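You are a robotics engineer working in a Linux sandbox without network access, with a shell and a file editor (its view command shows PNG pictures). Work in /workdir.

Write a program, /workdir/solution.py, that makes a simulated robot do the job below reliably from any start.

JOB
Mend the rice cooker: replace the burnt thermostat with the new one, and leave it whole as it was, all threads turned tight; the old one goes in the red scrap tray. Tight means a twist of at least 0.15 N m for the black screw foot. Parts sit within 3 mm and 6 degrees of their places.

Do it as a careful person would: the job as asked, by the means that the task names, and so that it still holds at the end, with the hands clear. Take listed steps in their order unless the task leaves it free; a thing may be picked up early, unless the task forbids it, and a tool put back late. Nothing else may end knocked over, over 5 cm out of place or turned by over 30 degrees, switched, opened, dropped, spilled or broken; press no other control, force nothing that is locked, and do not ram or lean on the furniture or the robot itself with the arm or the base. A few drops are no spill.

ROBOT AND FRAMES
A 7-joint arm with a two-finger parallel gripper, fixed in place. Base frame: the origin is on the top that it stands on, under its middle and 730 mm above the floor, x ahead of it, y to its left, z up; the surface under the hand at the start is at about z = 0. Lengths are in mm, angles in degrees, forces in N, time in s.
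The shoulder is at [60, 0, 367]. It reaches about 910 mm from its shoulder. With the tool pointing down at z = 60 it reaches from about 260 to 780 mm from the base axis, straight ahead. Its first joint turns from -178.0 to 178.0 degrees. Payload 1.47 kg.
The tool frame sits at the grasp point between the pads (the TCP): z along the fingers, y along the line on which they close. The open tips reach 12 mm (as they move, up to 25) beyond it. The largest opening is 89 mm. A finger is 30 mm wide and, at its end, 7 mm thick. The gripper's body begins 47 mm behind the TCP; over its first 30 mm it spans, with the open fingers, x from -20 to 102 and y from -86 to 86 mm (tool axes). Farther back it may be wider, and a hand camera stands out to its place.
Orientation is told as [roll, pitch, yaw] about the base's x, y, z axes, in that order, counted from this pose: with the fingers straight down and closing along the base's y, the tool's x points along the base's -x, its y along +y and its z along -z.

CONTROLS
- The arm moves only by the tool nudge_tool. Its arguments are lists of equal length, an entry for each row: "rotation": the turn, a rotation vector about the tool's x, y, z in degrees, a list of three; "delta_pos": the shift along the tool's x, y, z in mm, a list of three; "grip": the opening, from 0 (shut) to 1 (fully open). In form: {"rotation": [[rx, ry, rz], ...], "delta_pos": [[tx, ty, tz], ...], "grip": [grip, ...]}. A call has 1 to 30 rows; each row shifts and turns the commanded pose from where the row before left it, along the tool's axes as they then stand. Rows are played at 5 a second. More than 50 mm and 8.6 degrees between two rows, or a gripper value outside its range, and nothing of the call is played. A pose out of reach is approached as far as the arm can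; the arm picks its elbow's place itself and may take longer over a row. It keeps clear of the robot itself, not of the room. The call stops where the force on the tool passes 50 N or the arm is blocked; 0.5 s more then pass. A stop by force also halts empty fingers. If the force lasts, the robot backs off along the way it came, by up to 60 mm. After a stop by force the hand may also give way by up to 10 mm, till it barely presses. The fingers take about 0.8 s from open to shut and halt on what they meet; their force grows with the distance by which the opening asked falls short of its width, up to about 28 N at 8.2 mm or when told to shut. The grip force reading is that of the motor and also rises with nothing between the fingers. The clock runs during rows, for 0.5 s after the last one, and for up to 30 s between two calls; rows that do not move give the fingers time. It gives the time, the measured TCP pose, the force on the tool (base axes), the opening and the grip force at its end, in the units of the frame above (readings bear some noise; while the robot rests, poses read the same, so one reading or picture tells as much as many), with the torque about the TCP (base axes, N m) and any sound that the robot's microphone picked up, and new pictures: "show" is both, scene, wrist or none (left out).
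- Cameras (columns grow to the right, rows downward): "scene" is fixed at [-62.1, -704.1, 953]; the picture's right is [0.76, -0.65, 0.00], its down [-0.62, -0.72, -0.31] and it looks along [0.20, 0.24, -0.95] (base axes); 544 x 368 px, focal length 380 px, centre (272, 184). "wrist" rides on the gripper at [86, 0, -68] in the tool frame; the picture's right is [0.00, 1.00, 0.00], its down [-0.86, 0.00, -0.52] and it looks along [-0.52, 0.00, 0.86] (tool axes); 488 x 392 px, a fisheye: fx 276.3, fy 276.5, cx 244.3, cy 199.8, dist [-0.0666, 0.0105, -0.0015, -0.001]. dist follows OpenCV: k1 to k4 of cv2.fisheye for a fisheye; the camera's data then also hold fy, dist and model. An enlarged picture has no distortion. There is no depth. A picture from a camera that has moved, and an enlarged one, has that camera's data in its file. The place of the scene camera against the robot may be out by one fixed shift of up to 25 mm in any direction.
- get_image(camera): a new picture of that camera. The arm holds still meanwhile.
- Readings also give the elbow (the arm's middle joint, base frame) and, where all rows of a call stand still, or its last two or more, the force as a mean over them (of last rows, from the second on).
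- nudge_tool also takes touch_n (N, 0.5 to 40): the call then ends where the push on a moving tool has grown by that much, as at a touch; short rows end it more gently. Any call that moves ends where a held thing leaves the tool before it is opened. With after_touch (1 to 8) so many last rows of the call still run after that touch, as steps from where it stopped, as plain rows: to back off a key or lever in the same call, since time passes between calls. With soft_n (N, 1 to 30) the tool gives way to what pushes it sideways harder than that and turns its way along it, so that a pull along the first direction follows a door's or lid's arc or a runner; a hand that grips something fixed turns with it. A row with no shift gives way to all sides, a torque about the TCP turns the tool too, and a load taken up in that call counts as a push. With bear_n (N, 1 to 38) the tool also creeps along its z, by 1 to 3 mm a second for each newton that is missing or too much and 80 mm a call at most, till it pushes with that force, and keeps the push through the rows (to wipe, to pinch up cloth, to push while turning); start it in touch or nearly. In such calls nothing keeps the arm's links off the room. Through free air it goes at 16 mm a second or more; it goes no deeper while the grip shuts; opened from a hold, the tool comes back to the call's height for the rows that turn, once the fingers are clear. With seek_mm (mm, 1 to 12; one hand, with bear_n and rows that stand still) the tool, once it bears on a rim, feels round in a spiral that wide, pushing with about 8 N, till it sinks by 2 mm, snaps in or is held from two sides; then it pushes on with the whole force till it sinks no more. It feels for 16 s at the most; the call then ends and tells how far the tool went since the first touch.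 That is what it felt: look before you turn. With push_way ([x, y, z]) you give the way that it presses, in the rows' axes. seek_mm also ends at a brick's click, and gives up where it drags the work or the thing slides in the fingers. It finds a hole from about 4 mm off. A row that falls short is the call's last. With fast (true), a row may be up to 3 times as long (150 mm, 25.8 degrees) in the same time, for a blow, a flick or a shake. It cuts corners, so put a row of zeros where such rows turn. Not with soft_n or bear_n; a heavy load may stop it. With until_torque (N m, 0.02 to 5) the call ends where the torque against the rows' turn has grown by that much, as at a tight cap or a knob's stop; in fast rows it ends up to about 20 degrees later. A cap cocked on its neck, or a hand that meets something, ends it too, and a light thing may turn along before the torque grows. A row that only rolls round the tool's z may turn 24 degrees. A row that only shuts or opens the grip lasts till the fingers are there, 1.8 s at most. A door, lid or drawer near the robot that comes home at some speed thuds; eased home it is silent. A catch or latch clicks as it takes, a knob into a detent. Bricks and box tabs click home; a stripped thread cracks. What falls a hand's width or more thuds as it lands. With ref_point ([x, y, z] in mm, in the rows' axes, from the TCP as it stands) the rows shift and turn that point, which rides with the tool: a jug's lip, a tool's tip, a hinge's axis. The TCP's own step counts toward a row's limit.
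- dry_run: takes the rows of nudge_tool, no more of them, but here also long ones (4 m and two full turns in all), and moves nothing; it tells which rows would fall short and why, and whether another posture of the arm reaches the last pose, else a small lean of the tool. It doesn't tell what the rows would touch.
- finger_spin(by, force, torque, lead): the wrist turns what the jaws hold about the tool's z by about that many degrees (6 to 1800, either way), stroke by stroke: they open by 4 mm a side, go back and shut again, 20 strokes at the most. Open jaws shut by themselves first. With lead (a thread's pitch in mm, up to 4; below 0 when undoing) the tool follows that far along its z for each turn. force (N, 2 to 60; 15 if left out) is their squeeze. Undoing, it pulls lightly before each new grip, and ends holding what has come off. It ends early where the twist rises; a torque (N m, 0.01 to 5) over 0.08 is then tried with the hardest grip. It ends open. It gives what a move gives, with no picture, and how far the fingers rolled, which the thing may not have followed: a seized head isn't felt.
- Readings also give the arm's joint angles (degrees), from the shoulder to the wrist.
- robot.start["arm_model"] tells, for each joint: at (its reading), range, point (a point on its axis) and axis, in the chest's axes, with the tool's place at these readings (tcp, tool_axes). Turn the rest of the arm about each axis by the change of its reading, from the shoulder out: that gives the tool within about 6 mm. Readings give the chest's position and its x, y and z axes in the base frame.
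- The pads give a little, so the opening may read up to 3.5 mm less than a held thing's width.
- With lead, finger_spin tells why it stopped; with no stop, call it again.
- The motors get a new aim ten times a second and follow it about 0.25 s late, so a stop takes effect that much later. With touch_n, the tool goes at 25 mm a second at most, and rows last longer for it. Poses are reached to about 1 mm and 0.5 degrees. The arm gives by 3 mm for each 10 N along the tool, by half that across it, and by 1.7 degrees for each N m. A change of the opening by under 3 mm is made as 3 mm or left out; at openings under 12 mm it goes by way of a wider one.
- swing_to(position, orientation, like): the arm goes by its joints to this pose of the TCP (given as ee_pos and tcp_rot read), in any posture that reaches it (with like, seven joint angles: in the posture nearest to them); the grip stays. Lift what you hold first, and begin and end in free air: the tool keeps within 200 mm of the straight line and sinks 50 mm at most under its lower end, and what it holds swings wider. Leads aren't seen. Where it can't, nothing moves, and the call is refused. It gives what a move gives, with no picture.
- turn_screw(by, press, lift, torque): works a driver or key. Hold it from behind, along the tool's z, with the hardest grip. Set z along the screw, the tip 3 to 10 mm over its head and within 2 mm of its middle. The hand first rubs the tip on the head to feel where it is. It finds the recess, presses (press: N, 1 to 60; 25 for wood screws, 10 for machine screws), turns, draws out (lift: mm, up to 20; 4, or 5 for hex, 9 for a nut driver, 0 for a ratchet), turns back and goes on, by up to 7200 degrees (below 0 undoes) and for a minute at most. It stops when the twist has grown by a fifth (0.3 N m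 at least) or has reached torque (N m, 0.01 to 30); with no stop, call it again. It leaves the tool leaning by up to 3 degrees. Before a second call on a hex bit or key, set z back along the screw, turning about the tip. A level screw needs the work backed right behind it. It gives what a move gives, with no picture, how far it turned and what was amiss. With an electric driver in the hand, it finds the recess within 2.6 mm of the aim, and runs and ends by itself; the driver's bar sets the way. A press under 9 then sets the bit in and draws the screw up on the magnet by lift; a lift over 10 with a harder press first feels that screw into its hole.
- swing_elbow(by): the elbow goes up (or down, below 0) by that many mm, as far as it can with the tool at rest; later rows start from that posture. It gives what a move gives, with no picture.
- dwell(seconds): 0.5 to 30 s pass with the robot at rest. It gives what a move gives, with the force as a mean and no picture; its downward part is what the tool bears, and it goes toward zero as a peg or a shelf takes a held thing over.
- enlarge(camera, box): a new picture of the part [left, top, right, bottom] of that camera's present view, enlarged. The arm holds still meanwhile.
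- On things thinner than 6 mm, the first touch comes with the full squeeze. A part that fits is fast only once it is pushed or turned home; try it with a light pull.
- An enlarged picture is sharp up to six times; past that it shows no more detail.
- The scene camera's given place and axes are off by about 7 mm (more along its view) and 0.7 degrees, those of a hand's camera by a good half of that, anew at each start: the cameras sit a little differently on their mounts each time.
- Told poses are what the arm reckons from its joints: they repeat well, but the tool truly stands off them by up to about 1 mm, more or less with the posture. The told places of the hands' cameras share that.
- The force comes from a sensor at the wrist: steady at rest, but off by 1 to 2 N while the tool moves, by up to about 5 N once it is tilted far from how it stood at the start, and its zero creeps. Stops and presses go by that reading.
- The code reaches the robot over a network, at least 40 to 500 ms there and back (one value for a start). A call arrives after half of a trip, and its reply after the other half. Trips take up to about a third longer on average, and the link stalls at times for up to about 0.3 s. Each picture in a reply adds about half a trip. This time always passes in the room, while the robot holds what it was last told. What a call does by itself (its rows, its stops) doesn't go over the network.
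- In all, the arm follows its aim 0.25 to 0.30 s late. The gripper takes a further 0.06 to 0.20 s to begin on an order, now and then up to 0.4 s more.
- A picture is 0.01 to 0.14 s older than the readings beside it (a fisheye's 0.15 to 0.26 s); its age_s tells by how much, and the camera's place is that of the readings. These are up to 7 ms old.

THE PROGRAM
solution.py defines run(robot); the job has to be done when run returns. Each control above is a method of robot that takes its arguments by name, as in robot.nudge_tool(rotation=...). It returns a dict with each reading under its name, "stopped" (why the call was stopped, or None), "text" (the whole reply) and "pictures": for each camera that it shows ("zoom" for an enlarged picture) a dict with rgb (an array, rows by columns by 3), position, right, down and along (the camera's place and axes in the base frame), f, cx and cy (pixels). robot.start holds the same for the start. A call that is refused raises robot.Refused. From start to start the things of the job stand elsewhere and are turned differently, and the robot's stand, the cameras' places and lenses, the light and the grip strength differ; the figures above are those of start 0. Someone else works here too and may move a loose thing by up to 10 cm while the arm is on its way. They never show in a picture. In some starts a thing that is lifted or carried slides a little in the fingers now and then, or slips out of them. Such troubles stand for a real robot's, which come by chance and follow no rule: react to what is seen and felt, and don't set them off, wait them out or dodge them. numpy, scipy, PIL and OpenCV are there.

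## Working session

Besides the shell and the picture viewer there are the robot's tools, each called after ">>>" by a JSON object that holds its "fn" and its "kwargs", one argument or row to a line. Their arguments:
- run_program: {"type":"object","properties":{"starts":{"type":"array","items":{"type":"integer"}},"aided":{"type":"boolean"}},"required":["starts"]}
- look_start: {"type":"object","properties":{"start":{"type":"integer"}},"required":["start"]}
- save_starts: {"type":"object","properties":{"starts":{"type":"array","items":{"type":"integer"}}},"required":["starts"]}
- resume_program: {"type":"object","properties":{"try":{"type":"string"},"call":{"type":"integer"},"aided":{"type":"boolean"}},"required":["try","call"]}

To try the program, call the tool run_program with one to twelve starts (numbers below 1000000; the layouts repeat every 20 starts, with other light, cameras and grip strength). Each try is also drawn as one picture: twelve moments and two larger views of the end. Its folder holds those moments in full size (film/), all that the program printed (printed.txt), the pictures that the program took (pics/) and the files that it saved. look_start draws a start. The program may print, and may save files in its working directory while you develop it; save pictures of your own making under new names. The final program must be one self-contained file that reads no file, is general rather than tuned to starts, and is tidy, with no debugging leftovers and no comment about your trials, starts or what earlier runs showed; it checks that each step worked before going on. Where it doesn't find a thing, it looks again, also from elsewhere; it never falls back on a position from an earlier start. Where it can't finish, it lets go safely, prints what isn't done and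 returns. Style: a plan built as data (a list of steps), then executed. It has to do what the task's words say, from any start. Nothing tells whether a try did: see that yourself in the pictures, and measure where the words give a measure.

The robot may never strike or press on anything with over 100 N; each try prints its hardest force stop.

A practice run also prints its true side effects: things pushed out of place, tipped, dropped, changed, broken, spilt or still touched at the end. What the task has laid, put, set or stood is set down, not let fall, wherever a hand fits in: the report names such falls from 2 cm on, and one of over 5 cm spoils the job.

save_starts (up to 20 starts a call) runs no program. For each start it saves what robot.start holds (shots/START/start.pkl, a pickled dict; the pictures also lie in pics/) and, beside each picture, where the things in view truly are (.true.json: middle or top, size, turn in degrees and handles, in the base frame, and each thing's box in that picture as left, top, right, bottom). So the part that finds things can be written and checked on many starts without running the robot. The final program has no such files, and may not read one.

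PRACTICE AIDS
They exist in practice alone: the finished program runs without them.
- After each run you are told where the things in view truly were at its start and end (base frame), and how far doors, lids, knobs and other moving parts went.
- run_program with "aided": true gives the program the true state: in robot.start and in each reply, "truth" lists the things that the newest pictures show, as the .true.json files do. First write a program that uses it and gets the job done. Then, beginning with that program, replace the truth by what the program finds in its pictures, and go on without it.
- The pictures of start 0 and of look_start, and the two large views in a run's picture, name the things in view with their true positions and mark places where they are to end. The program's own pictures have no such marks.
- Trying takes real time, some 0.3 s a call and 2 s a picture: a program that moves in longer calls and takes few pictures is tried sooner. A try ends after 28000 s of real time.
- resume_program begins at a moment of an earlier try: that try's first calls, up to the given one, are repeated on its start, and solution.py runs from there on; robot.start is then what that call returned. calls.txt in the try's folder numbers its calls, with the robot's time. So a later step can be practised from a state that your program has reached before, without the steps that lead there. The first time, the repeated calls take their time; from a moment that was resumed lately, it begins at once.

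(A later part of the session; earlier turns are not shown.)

View /tmp/m_scene0.png

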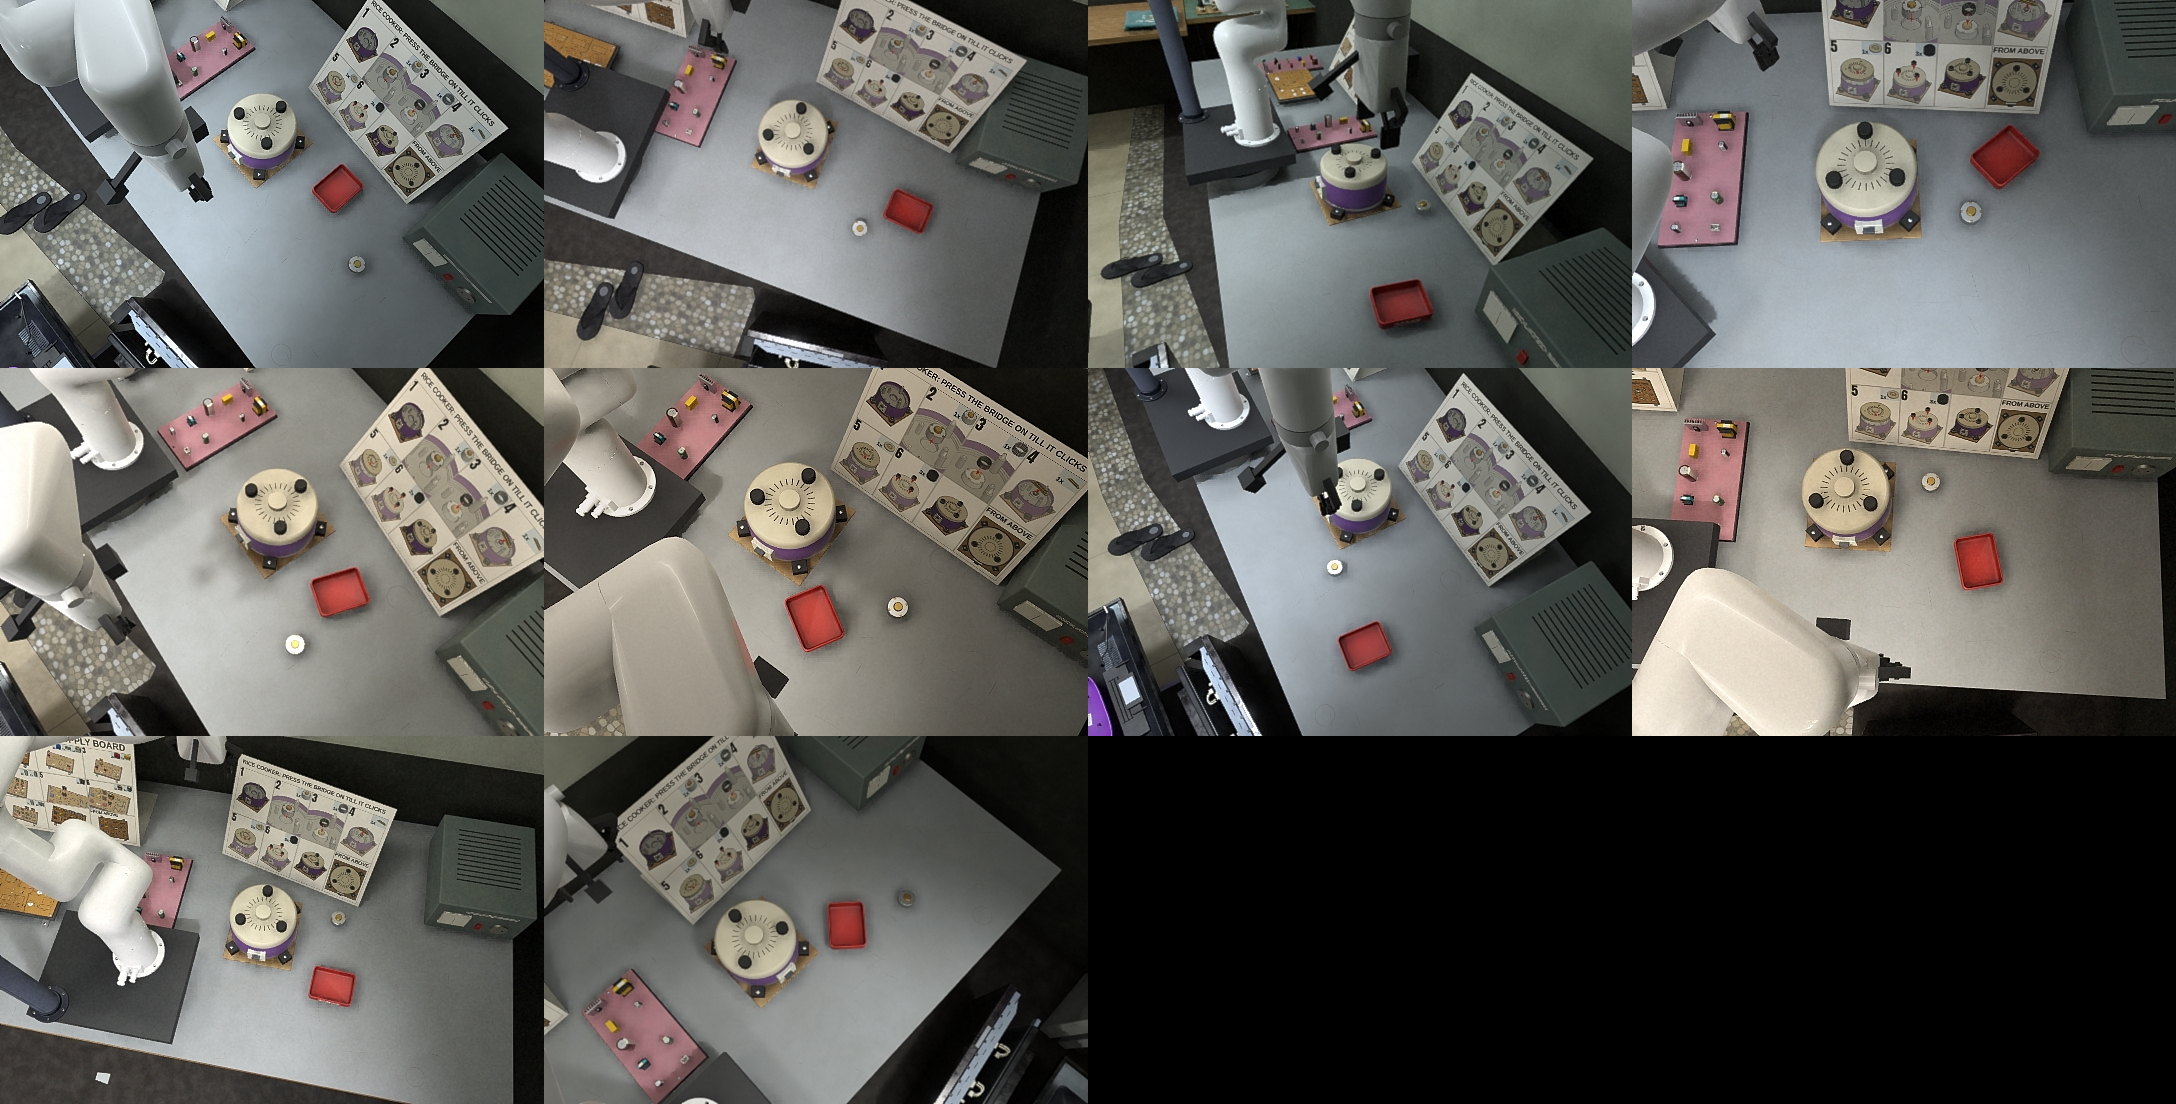

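View /tmp/m_scene1.png

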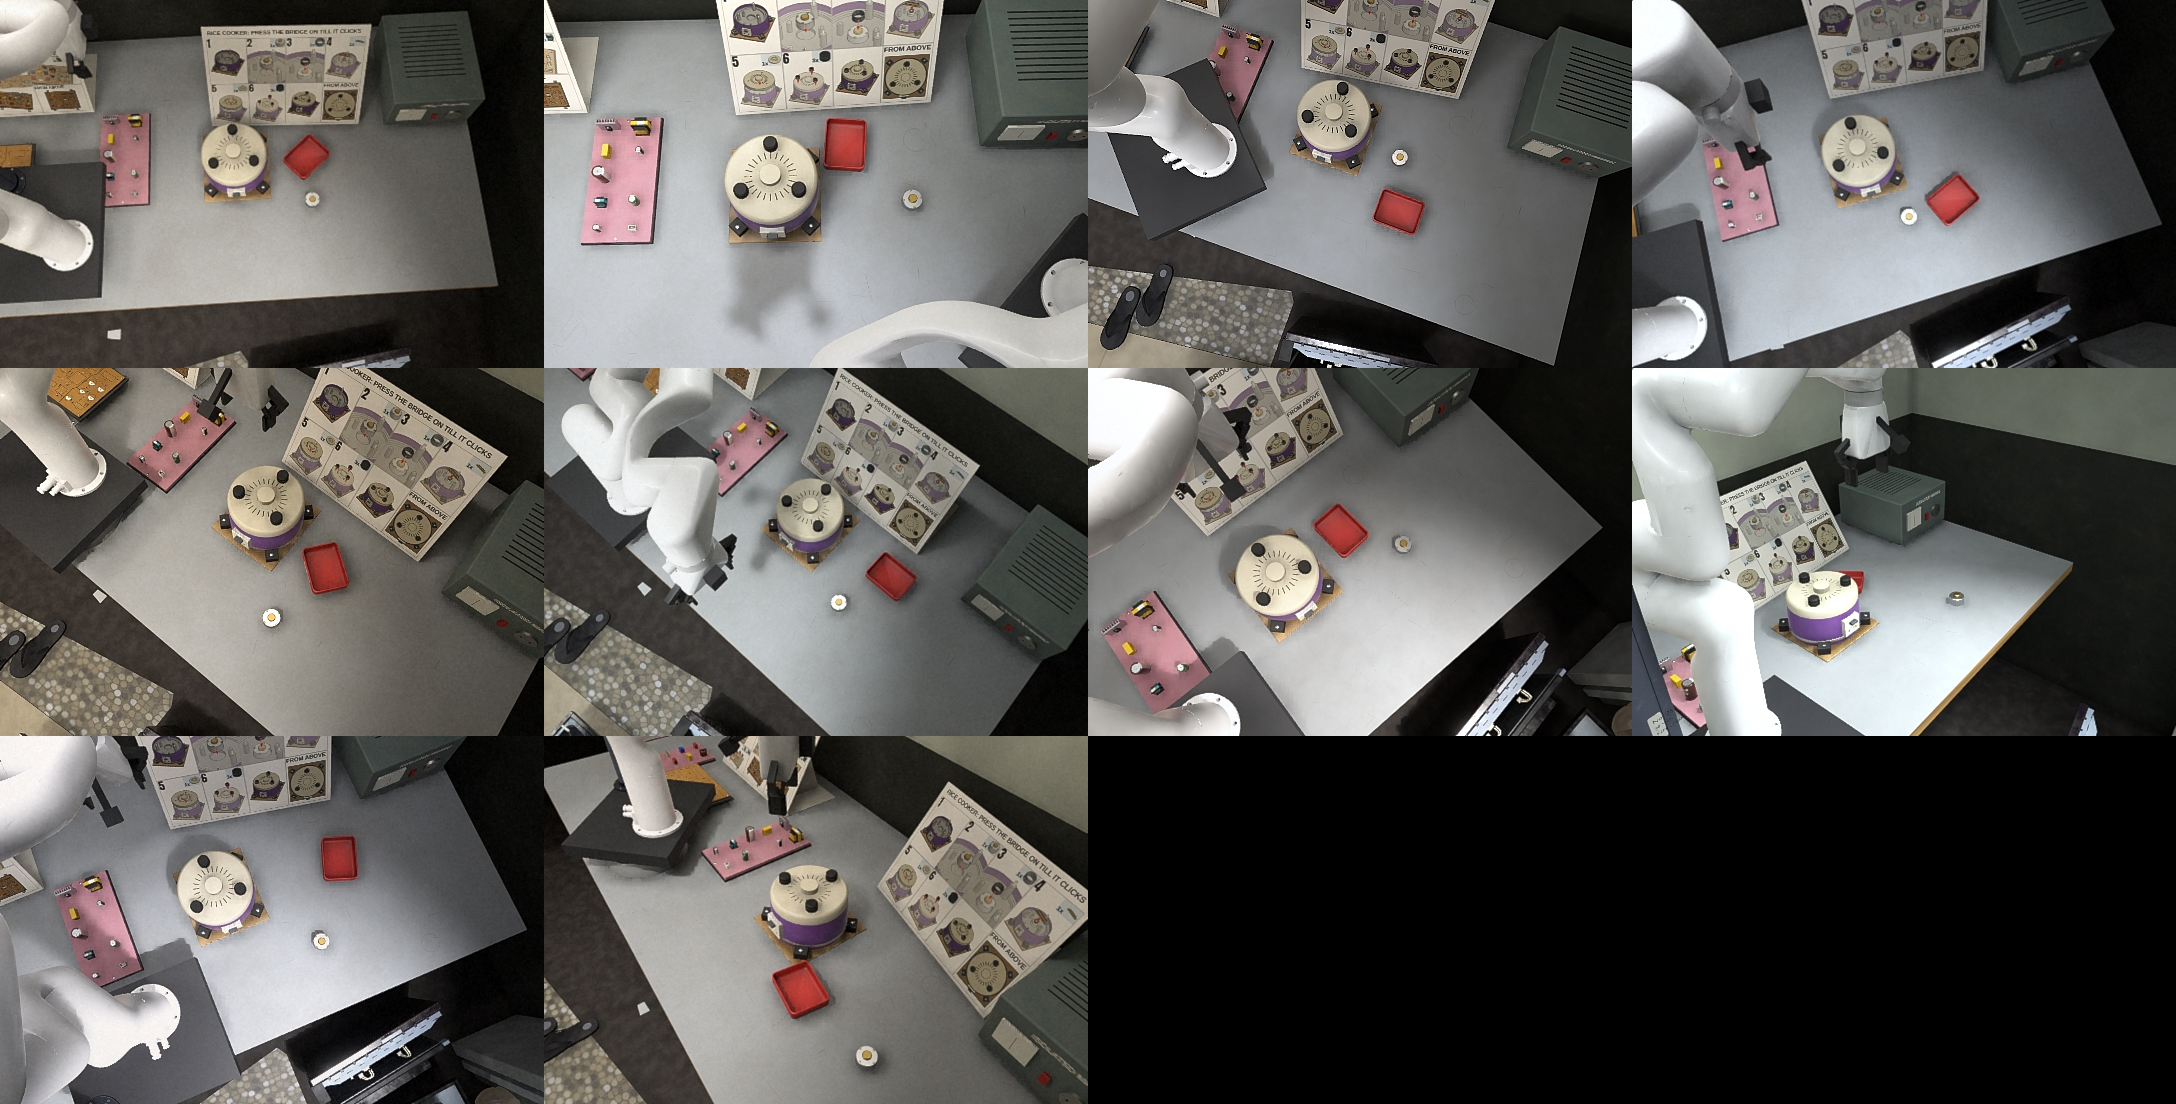

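```bash
mkdir -p /workdir/dev; cd /workdir; cat > dev/lib.py <<'EOF'
import numpy as np, cv2, math, json
from scipy.spatial.transform import Rotation as Rot
R0 = np.diag([-1.0, 1.0, -1.0])
def rot_of(rpy): return Rot.from_euler('xyz', rpy, degrees=True).as_matrix() @ R0
def down(yaw, pitch=0, roll=0): return Rot.from_euler('z', yaw, degrees=True).as_matrix() @ rot_of([roll, pitch, 0])
class Arm:
    def __init__(s, robot):
        s.r = robot; s.last = robot.start; s.grip = min(1.0, robot.start['grip_width']/88.7)
    @property
    def p(s): return np.array(s.last['ee_pos'], float)
    @property
    def R(s): return rot_of(s.last['tcp_rot'])
    def log(s, tag):
        l = s.last
        print(tag, 't', l['t'], 'p', l['ee_pos'], 'r', l['tcp_rot'], 'F', l['ft_force'], 'T', l['wrist_torque'], 'w', l['grip_width'], 'gf', l['gripper_force'], 'stop', l['stopped'])
        std = ('t:', 'ee_pos', 'tcp_rot', 'ft_force', 'wrist_torque', 'grip_width', 'gripper_force', 'joint angles', 'elbow', 'chest')
        for ln in l['text'].split('\n'):
            if not ln.startswith(std) and not ln.startswith('truth'): print('      |', ln[:400])
    def call(s, name, tag='', **k):
        out = getattr(s.r, name)(**k)
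        if 'ee_pos' in out: s.last = out; s.log(name + ' ' + tag)
        return out
    def move(s, p=None, R=None, grip=None, step=40, astep=8, tag='', hold=0, **k):
        p0, Ra = s.p, s.R
        p = p0 if p is None else np.array(p, float); R = Ra if R is None else R
        if grip is not None: s.grip = grip
        rv = Rot.from_matrix(Ra.T @ R).as_rotvec(degrees=True)
        n = max(1, math.ceil(np.linalg.norm(p - p0) / step), math.ceil(np.linalg.norm(rv) / astep))
        rows = []
        for i in range(n):
            Ri = Ra @ Rot.from_rotvec(rv * i / n, degrees=True).as_matrix()
            rows.append(((rv / n).tolist(), (Ri.T @ (p - p0) / n).tolist()))
        rows += [([0, 0, 0], [0, 0, 0])] * hold
        for i in range(0, len(rows), 30):
            c = rows[i:i + 30]
            out = s.call('nudge_tool', tag, rotation=[a for a, b in c], delta_pos=[b for a, b in c], grip=[s.grip] * len(c), **k)
            if out['stopped']: break
        return out
    def rel(s, d, n=1, rot=(0, 0, 0), grip=None, tag='', hold=0, **k):
        if grip is not None: s.grip = grip
        dt = (s.R.T @ np.array(d, float) / n).tolist()
        return s.call('nudge_tool', tag, rotation=[[r / n for r in rot]] * n + [[0,0,0]]*hold, delta_pos=[dt] * n+ [[0,0,0]]*hold, grip=[s.grip] * (n+hold), **k)
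    def truth(s, out=None):
        for t in (out or s.last).get('truth', []): print('      T', t)
EOF
cat > dev/e1.py <<'EOF'
def run(robot):
    a = Arm(robot)
    print(robot.start.get('truth'))
    o = robot.enlarge(camera='scene', box=[300,0,520,210])
    print(o['text'])
    a.move([200,-400,330], down(0))
    o=robot.get_image(camera='wrist'); print(o['text']); print(o.keys())
    # face the leaflet
    a.move([260,-500,300], down(0,-25))
    o=robot.get_image(camera='wrist')
    for b in ([60,40,260,200],[230,40,430,200],[60,160,260,320],[230,160,430,320]):
        robot.enlarge(camera='wrist', box=b)
    a.move([179,-700,300], down(0))
    a.move([179,-780,100], down(0))
    o=robot.get_image(camera='wrist')
    robot.enlarge(camera='wrist', box=[184,140,304,260])
    a.move([179,-780,250], down(0))
    a.move([217,-380,250], down(0))
    a.move([217,-380,200], down(0))
    o=robot.get_image(camera='wrist')
    robot.enlarge(camera='wrist', box=[100,60,400,330])
EOF
cat dev/lib.py dev/e1.py > solution.py
```

```text
(no output)
```

>>> {"fn": "run_program", "kwargs": {
  "starts": [0],
  "aided": true
}}

```text
start 0: the program ran to its end; ended at 15 s after 18 calls; force stops 0; side effects: none; picture: runs/002_start0/film.png
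truly, at the start (base frame, mm): new thermostat middle [179.0, -780.0, 14.0], turned -49.0 degrees; cream base shell middle [217.0, -380.0, 107.0], turned -90.0 degrees; black screw foot middle [277.0, -380.0, 121.0], turned -90.0 degrees; black screw foot middle [187.0, -432.0, 121.0], turned -90.0 degrees; black screw foot middle [187.0, -328.0, 121.0], turned -90.0 degrees; scrap tray top [276.0, -610.0, 4.0], turned 1.0 degrees
truly, at the end (base frame, mm): new thermostat middle [179.0, -780.0, 14.0], turned -49.0 degrees; cream base shell middle [217.0, -380.0, 107.0], turned -90.0 degrees; metal bridge middle [217.0, -380.0, 103.0], turned -90.0 degrees; black screw foot middle [277.0, -380.0, 121.0], turned -90.0 degrees; black screw foot middle [187.0, -432.0, 121.0], turned -90.0 degrees; black screw foot middle [187.0, -328.0, 121.0], turned -90.0 degrees; scrap tray top [276.0, -610.0, 4.0], turned 1.0 degrees; red scrap tray middle [276.0, -610.0, 13.0], turned 1.0 degrees; green round capacitor middle [201.0, -102.0, 25.0], turned 90.0 degrees; short white header middle [147.0, -102.0, 18.0], turned -90.0 degrees; black round capacitor middle [309.0, -102.0, 22.0], turned -90.0 degrees; rice cooker leaflet middle [501.0, -554.0, 133.0], turned -95.0 degrees; large yellow transformer middle [363.0, -102.0, 27.0], turned 90.0 degrees; large brown capacitor middle [255.0, -34.0, 32.0], turned 0.0 degrees; small teal transformer middle [201.0, -34.0, 22.0], turned -90.0 degrees; black round capacitor middle [147.0, -34.0, 22.0], turned 0.0 degrees
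entre': [217.0, -380.0, 107.0], 'size': [174.0, 174.0, 37.0], 'yaw': -90.0, 'tilt': 0, 'foot_top_z': [89.0, 126.0]}, {'name': 'black screw foot', 'centre': [277.0, -380.0, 121.0], 'size': [28.0, 28.0, 19.0], 'yaw': -90.0, 'tilt': 0, 'foot_top_z': [112.0, 131.0]}, {'name': 'black screw foot', 'centre': [187.0, -432.0, 121.0], 'size': [28.0, 28.0, 19.0], 'yaw': -90.0, 'tilt': 0, 'foot_top_z': [112.0, 131.0]}, {'name': 'black screw foot', 'centre': [187.0, -328.0, 121.0], 'size': [28.0, 28.0, 19.0], 'yaw': -90.0, 'tilt': 0, 'foot_top_z': [112.0, 131.0]}, {'name': 'scrap tray', 'top': [276.0, -610.0, 4.0], 'size': [104.0, 79.0], 'yaw': 1.0}]
1.75 times; it has an f, cx and cy of its own
nudge_tool  t 2.8 p [199.5, -400.1, 330.5] r [-0.1, 0.0, 0.0] F [-0.1, 0.3, 0.0] T [-0.04, -0.01, 0.01] w 88.7 gf 0.1 stop None
      | joints allow a turn about the tool's z of: [70.0, -280.0]
taken
dict_keys(['stopped', 'text', 'taken', 'truth', 'pictures'])
nudge_tool  t 4.6 p [259.6, -500.4, 299.5] r [0.0, -24.9, -0.2] F [-0.3, 0.8, -0.3] T [-0.1, -0.07, -0.04] w 88.7 gf 0.1 stop None
      | joints allow a turn about the tool's z of: [90.0, -270.0]
nudge_tool  t 8.5 p [184.7, -688.8, 299.7] r [0.1, -1.5, 0.1] F [-0.1, 0.1, -0.1] T [-0.01, -0.02, 0.01] w 88.7 gf 0.0 stop None
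      | out of reach, approached as far as the arm can: row 6 (row 6: the arm is stretched; short by 12.0 mm and 1.0 degrees)
      | joints allow a turn about the tool's z of: [80.0, -280.0]
nudge_tool  t 9.5 p [184.7, -692.5, 288.6] r [0.0, -1.5, 0.1] F [-0.1, 0.3, -0.1] T [-0.04, -0.03, 0.01] w 88.7 gf 0.0 stop None
      | out of reach, approached as far as the arm can: row 1 (row 1: the arm is stretched; short by 25.0 mm and 0.0 degrees)
      | joints allow a turn about the tool's z of: [80.0, -280.0]
nudge_tool  t 10.8 p [184.6, -692.3, 287.6] r [0.1, -1.5, 0.1] F [-0.3, 0.2, -0.1] T [-0.04, -0.04, 0.01] w 88.7 gf 0.0 stop None
      | out of reach, approached as far as the arm can: row 1 (row 1: the arm is stretched; short by 31.0 mm and 0.0 degrees)
      | joints allow a turn about the tool's z of: [80.0, -280.0]
nudge_tool  t 13.5 p [216.1, -379.5, 249.5] r [0.0, 0.3, 0.0] F [0.0, 0.2, 0.0] T [-0.03, -0.01, 0.01] w 88.7 gf 0.0 stop None
      | joints allow a turn about the tool's z of: [60.0, -290.0]
nudge_tool  t 14.6 p [217.1, -380.4, 200.6] r [0.0, 0.0, 0.0] F [-0.1, 0.2, 0.1] T [-0.04, -0.02, 0.0] w 88.7 gf 0.0 stop None
      | joints allow a turn about the tool's z of: [60.0, -280.0]
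```

```bash
cd /workdir; ls runs/002_start0 runs/002_start0/*/; cat runs/002_start0/calls.txt | cut -c1-200
```

```text
runs/002_start0:
calls.txt
film
film.png
pics
printed.txt
solution.py

runs/002_start0/film/:
00_0s.png
01_0s.png
02_5s.png
03_5s.png
04_5s.png
05_5s.png
06_11s.png
07_11s.png
08_11s.png
09_11s.png
10_15s.png
11_15s.png

runs/002_start0/pics/:
000_scene.json
000_scene.png
000_wrist.json
000_wrist.png
001_zoom.json
001_zoom.png
003_wrist.json
003_wrist.png
005_wrist.json
005_wrist.png
006_zoom.json
006_zoom.png
007_zoom.json
007_zoom.png
009_zoom.json
009_zoom.png
010_zoom.json
010_zoom.png
013_wrist.json
013_wrist.png
014_zoom.json
014_zoom.png
019_wrist.json
019_wrist.png
020_zoom.json
020_zoom.png
1 0.1 s enlarge
2 2.8 s nudge_tool
3 2.9 s get_image
4 4.6 s nudge_tool
5 4.7 s get_image
6 4.9 s enlarge
7 5.1 s enlarge
8 5.3 s enlarge
9 5.5 s enlarge
10 8.5 s nudge_tool
11 9.5 s nudge_tool
12 9.6 s get_image
13 9.8 s enlarge
14 10.8 s nudge_tool
15 13.5 s nudge_tool
16 14.6 s nudge_tool
17 14.7 s get_image
18 14.9 s enlarge
```

View /workdir/runs/002_start0/pics/005_wrist.png

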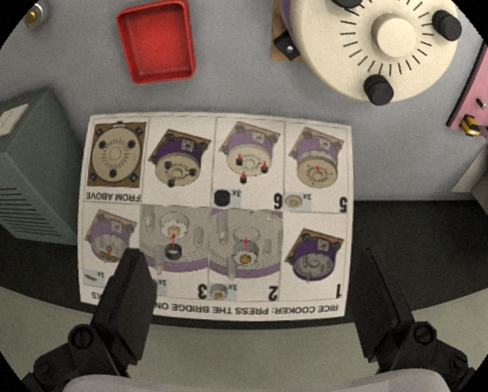

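View /workdir/runs/002_start0/pics/001_zoom.png

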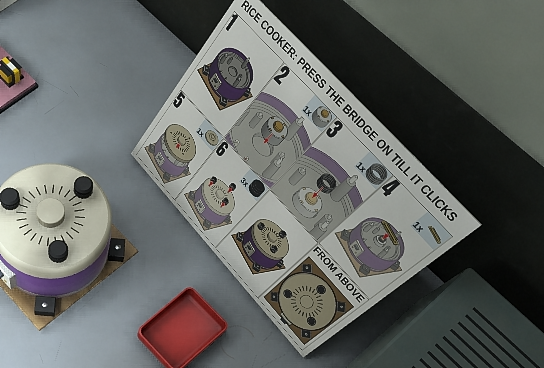

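View /workdir/runs/002_start0/pics/020_zoom.png

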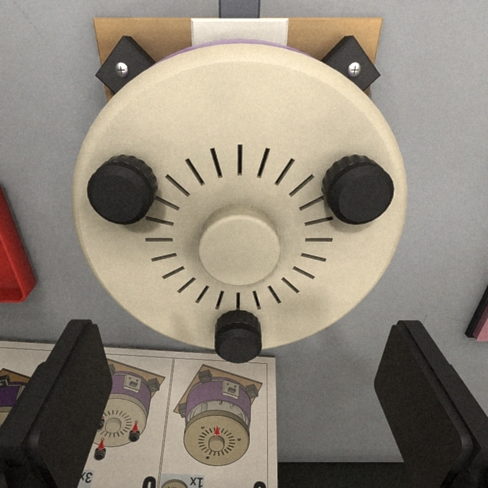

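```bash
cd /workdir; cat > dev/e1.py <<'EOF'
def run(robot):
    a = Arm(robot)
    a.move([200,-400,330], down(0))
    a.move([290,-520,330], down(0,-25))
    o=robot.get_image(camera='wrist')
    a.move([330,-545,310], down(0,-15))
    o=robot.get_image(camera='wrist')
    for x in range(60,400,85):
        for y in (90,200):
            robot.enlarge(camera='wrist', box=[x,y,x+120,y+120])
    a.move([200,-600,250], down(0))
    a.move([179,-720,100], down(90,0))
    o=robot.get_image(camera='wrist')
    a.move([165,-740,60], down(90,0))
    o=robot.get_image(camera='wrist')
EOF
cat dev/lib.py dev/e1.py > solution.py
```

```text
(no output)
```

>>> {"fn": "run_program", "kwargs": {
  "starts": [0],
  "aided": true
}}

```text
start 0: the program ran to its end; ended at 15 s after 18 calls; force stops 0; side effects: none; picture: runs/003_start0/film.png
truly, at the start (base frame, mm): new thermostat middle [179.0, -780.0, 14.0], turned -49.0 degrees; cream base shell middle [217.0, -380.0, 107.0], turned -90.0 degrees; black screw foot middle [277.0, -380.0, 121.0], turned -90.0 degrees; black screw foot middle [187.0, -432.0, 121.0], turned -90.0 degrees; black screw foot middle [187.0, -328.0, 121.0], turned -90.0 degrees; scrap tray top [276.0, -610.0, 4.0], turned 1.0 degrees
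truly, at the end (base frame, mm): new thermostat middle [179.0, -780.0, 14.0], turned -49.0 degrees; cream base shell middle [217.0, -380.0, 107.0], turned -90.0 degrees; red scrap tray middle [276.0, -610.0, 13.0], turned 1.0 degrees; rice cooker leaflet middle [501.0, -554.0, 133.0], turned -95.0 degrees
nudge_tool  t 2.0 p [200.4, -400.0, 330.0] r [-0.1, 0.1, 0.1] F [0.3, 0.4, 0.0] T [-0.07, 0.04, 0.02] w 88.7 gf 0.1 stop None
      | joints allow a turn about the tool's z of: [70.0, -280.0]
nudge_tool  t 3.6 p [289.8, -520.3, 329.5] r [0.2, -24.8, 0.0] F [-0.2, 0.2, -0.7] T [-0.03, -0.07, 0.0] w 88.7 gf 0.0 stop None
      | joints allow a turn about the tool's z of: [80.0, -320.0]
nudge_tool  t 5.0 p [329.6, -545.6, 310.6] r [-0.2, -15.3, -0.4] F [0.4, 0.3, -0.6] T [-0.05, 0.03, 0.0] w 88.7 gf 0.0 stop None
      | joints allow a turn about the tool's z of: [70.0, -320.0]
nudge_tool  t 9.2 p [201.6, -599.7, 250.3] r [0.1, 0.2, 0.2] F [0.3, 0.6, 0.0] T [-0.08, 0.04, 0.01] w 88.7 gf 0.1 stop None
      | joints allow a turn about the tool's z of: [80.0, -300.0]
nudge_tool  t 12.4 p [180.1, -714.8, 104.8] r [0.0, 0.1, 86.6] F [0.1, 0.4, -0.1] T [-0.07, 0.01, 0.01] w 88.7 gf 0.0 stop None
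      | out of reach, approached as far as the arm can: row 12 (row 12: the arm is stretched; short by 8.0 mm and 3.0 degrees)
      | joints allow a turn about the tool's z of: [160.0, -190.0]
nudge_tool  t 14.2 p [177.1, -715.1, 102.6] r [0.0, 0.0, 87.1] F [-0.1, 0.1, 0.2] T [-0.01, -0.02, 0.0] w 88.7 gf 0.0 stop None
      | out of reach, approached as far as the arm can: row 1 (row 1: the arm is stretched; short by 24.0 mm and 1.0 degrees)
      | joints allow a turn about the tool's z of: [160.0, -190.0]
```

```bash
cd /workdir; ls runs/003_start0/pics/*.png; python3 -c "
from PIL import Image
import glob
fs=sorted(glob.glob('runs/003_start0/pics/*zoom.png'))
ims=[Image.open(f).rotate(180) for f in fs]
w,h=ims[0].size;print(w,h)
M=Image.new('RGB',(w*4,h*2))
for i,im in enumerate(ims): M.paste(im,((3-i//2)*w,(1-i%2)*h))
M.save('/tmp/m.png')
"
```

```text
runs/003_start0/pics/000_scene.png
runs/003_start0/pics/000_wrist.png
runs/003_start0/pics/003_wrist.png
runs/003_start0/pics/006_wrist.png
runs/003_start0/pics/007_zoom.png
runs/003_start0/pics/008_zoom.png
runs/003_start0/pics/009_zoom.png
runs/003_start0/pics/010_zoom.png
runs/003_start0/pics/011_zoom.png
runs/003_start0/pics/012_zoom.png
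runs/003_start0/pics/013_zoom.png
runs/003_start0/pics/014_zoom.png
runs/003_start0/pics/018_wrist.png
runs/003_start0/pics/020_wrist.png
488 488
```

View /tmp/m.png

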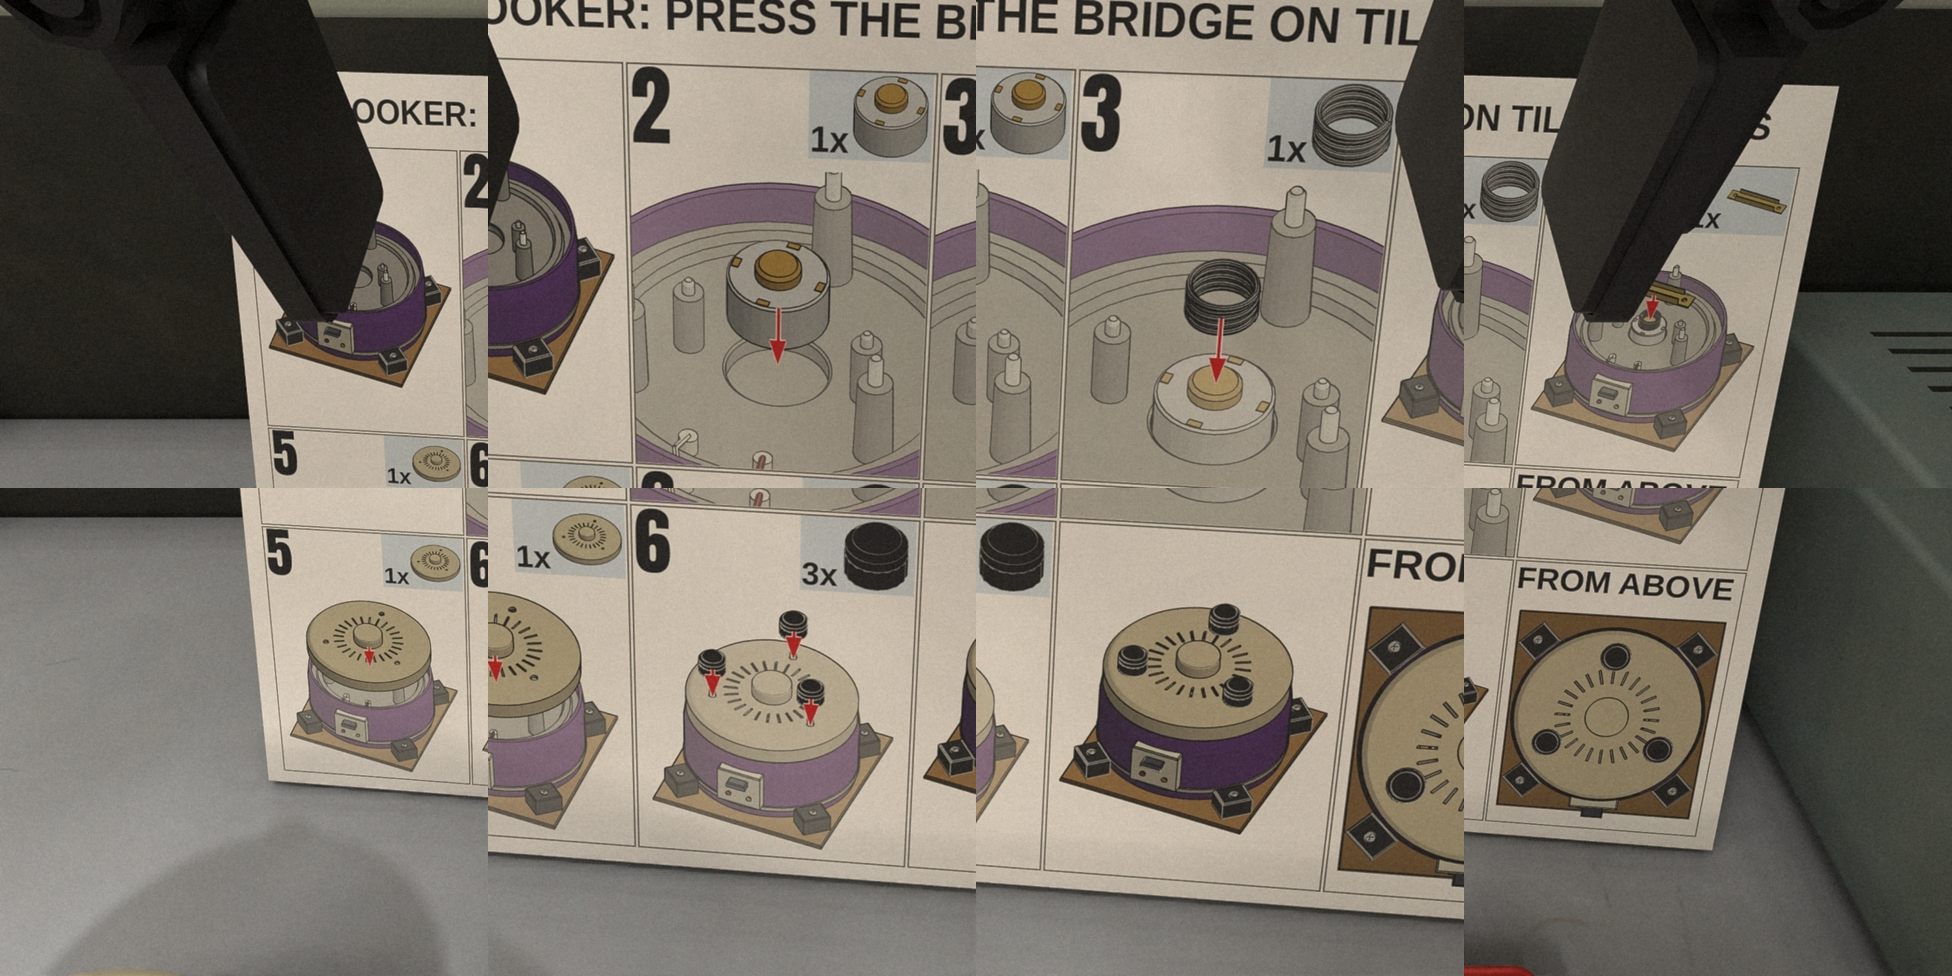

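```bash
cd /workdir; cat >> dev/lib.py <<'EOF'
def tip(w): 
    y = 35.465 - (88.7 - w) / 2
    return 12 + math.sqrt(55**2 - y*y) - 42.04
def zoom_at(a, P, half=60, cam='wrist'):
    # enlarge about a base-frame point
    R = a.R; c = a.p + R @ np.array([86, 0, -68.])
    right = R @ np.array([0,1,0.]); dn = R @ np.array([-0.8555,0,-0.5177]); al = R @ np.array([-0.5177,0,0.8555])
    d = np.array(P) - c; x, y, z = d @ right, d @ dn, d @ al
    th = math.atan2(math.hypot(x, y), z); r = th*(1-0.0666*th**2+0.0105*th**4); k = 276.3*r/max(1e-6,math.hypot(x,y))
    u, v = 244.3 + k*x, 199.8 + k*y
    b = [int(max(0,u-half)), int(max(0,v-half)), int(min(488,u+half)), int(min(392,v+half))]
    return a.r.enlarge(camera='wrist', box=b)
EOF
cat > dev/e1.py <<'EOF'
def run(robot):
    a = Arm(robot)
    C=np.array([217,-380.])
    feet=[np.array([277,-380.]),np.array([187,-432.]),np.array([187,-328.])]
    parks=[(100,-520),(100,-590),(30,-560)]
    a.move([200,-400,300], down(0))
    for i,(f,pk) in enumerate(zip(feet,parks)):
        a.move([*f,190], down(0), grip=44/88.7)
        a.move([*f,140], down(0), step=15)
        zoom_at(a,[*f,125])
        a.rel([0,0,0],grip=0.2,n=1,hold=3)
        o=a.call('finger_spin',by=-1800,force=20,lead=-[1.0,1.5,2.0][i])
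        a.truth(zoom_at(a,[*f,125]))
        if o['grip_width']>30 and a.last['gripper_force']<5:
            o=a.call('finger_spin',by=-1800,force=20,lead=-[1.0,1.5,2.0][i])
        a.rel([0,0,30],n=6,grip=0.0)
        a.truth(zoom_at(a,[*f,125],80))
        a.move([*f,200])
        a.move([*pk,200],down(0))
        a.move([*pk,40])
        a.rel([0,0,-25],n=12,touch_n=3)
        a.rel([0,0,0],grip=0.5,hold=3)
        a.move([*pk,200])
EOF
cat dev/lib.py dev/e1.py > solution.py
```

```text
(no output)
```

>>> {"fn": "run_program", "kwargs": {
  "starts": [0],
  "aided": true
}}

```text
start 0: the program ran to its end; ended at 202 s after 44 calls; force stops 0; side effects: none; picture: runs/004_start0/film.png
truly, at the start (base frame, mm): new thermostat middle [179.0, -780.0, 14.0], turned -49.0 degrees; cream base shell middle [217.0, -380.0, 107.0], turned -90.0 degrees; black screw foot middle [277.0, -380.0, 121.0], turned -90.0 degrees; black screw foot middle [187.0, -432.0, 121.0], turned -90.0 degrees; black screw foot middle [187.0, -328.0, 121.0], turned -90.0 degrees; scrap tray top [276.0, -610.0, 4.0], turned 1.0 degrees
truly, at the end (base frame, mm): new thermostat middle [179.0, -780.0, 14.0], turned -49.0 degrees; cream base shell middle [217.0, -380.0, 107.0], turned -90.0 degrees; metal bridge middle [217.0, -380.0, 103.0], turned -90.0 degrees; black screw foot middle [277.0, -380.0, 127.0], turned 53.0 degrees; black screw foot middle [187.0, -432.0, 121.0], turned -90.0 degrees; black screw foot middle [187.0, -328.0, 121.0], turned -90.0 degrees; burnt thermostat middle [217.0, -380.0, 78.0], turned -90.0 degrees; scrap tray top [276.0, -610.0, 4.0], turned 1.0 degrees; green round capacitor middle [201.0, -102.0, 25.0],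 turned 90.0 degrees; short white header middle [147.0, -102.0, 18.0], turned -90.0 degrees; red scrap tray middle [276.0, -610.0, 13.0], turned 1.0 degrees; black round capacitor middle [309.0, -102.0, 22.0], turned -90.0 degrees; large yellow transformer middle [363.0, -102.0, 27.0], turned 90.0 degrees; small teal transformer middle [201.0, -34.0, 22.0], turned -90.0 degrees; large brown capacitor middle [255.0, -34.0, 32.0], turned 0.0 degrees; yellow block capacitor middle [309.0, -34.0, 22.0], turned 0.0 degrees
, 'size': [14.0, 10.0, 16.0], 'yaw': -90.0, 'tilt': 0, 'foot_top_z': [10.0, 26.0]}
      T {'name': 'black round capacitor', 'centre': [309.0, -102.0, 22.0], 'size': [12.0, 12.0, 24.0], 'yaw': -90.0, 'tilt': 0, 'foot_top_z': [10.0, 34.0]}
      T {'name': 'large yellow transformer', 'centre': [363.0, -102.0, 27.0], 'size': [35.0, 32.0, 34.0], 'yaw': 90.0, 'tilt': 0, 'foot_top_z': [10.0, 44.0]}
      T {'name': 'large brown capacitor', 'centre': [255.0, -34.0, 32.0], 'size': [25.0, 25.0, 44.0], 'yaw': 0.0, 'tilt': 0, 'foot_top_z': [10.0, 54.0]}
      T {'name': 'small teal transformer', 'centre': [201.0, -34.0, 22.0], 'size': [21.0, 20.0, 24.0], 'yaw': -90.0, 'tilt': 0, 'foot_top_z': [10.0, 34.0]}
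nudge_tool  t 193.3 p [186.4, -327.7, 199.5] r [-0.3, 0.8, -26.8] F [0.3, 0.2, -0.1] T [-0.02, 0.04, 0.0] w 0.0 gf 22.4 stop None
      | joints allow a turn about the tool's z of: [360.0, -10.0]
nudge_tool  t 194.4 p [162.8, -363.7, 198.8] r [-0.1, 0.8, -23.0] F [-0.4, -0.1, 0.2] T [0.0, -0.05, 0.01] w 0.0 gf 22.3 stop None
      | out of reach, approached as far as the arm can: row 2 (row 2: joint 7 at its end (1 is at the shoulder); short by 28.0 mm and 3.0 degrees)
      | joints allow a turn about the tool's z of: [350.0, 0.0]
nudge_tool  t 195.3 p [162.6, -364.1, 197.3] r [0.2, 1.1, -22.9] F [0.2, 0.2, 0.3] T [-0.02, 0.02, 0.01] w 0.0 gf 22.6 stop None
      | out of reach, approached as far as the arm can: row 1 (row 1: joint 7 at its end (1 is at the shoulder); short by 34.0 mm and 0.0 degrees)
      | joints allow a turn about the tool's z of: [350.0, 0.0]
nudge_tool  t 198.6 p [162.3, -361.5, 177.7] r [0.3, 1.3, -24.0] F [0.3, 0.3, 0.1] T [-0.04, 0.05, 0.02] w 0.0 gf 22.6 stop None
      | out of reach, approached as far as the arm can: row 11 (row 11: joint 2, 7 at its end (1 is at the shoulder); short by 4.0 mm and 1.0 degrees)
      | joints allow a turn about the tool's z of: [350.0, 0.0]
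nudge_tool  t 200.7 p [162.3, -361.5, 177.6] r [0.3, 1.3, -24.0] F [0.3, 0.2, 0.1] T [-0.03, 0.06, 0.01] w 44.8 gf 0.0 stop None
      | mean force: [0.29, 0.24, 0.06]
      | joints allow a turn about the tool's z of: [350.0, 0.0]
nudge_tool  t 201.6 p [160.4, -364.2, 178.2] r [0.3, 1.4, -24.0] F [0.2, -0.2, 0.2] T [0.03, 0.02, 0.01] w 44.8 gf 0.0 stop None
      | out of reach, approached as far as the arm can: row 1 (row 1: joint 7 at its end (1 is at the shoulder); short by 36.0 mm and 0.0 degrees)
      | joints allow a turn about the tool's z of: [350.0, 0.0]
```

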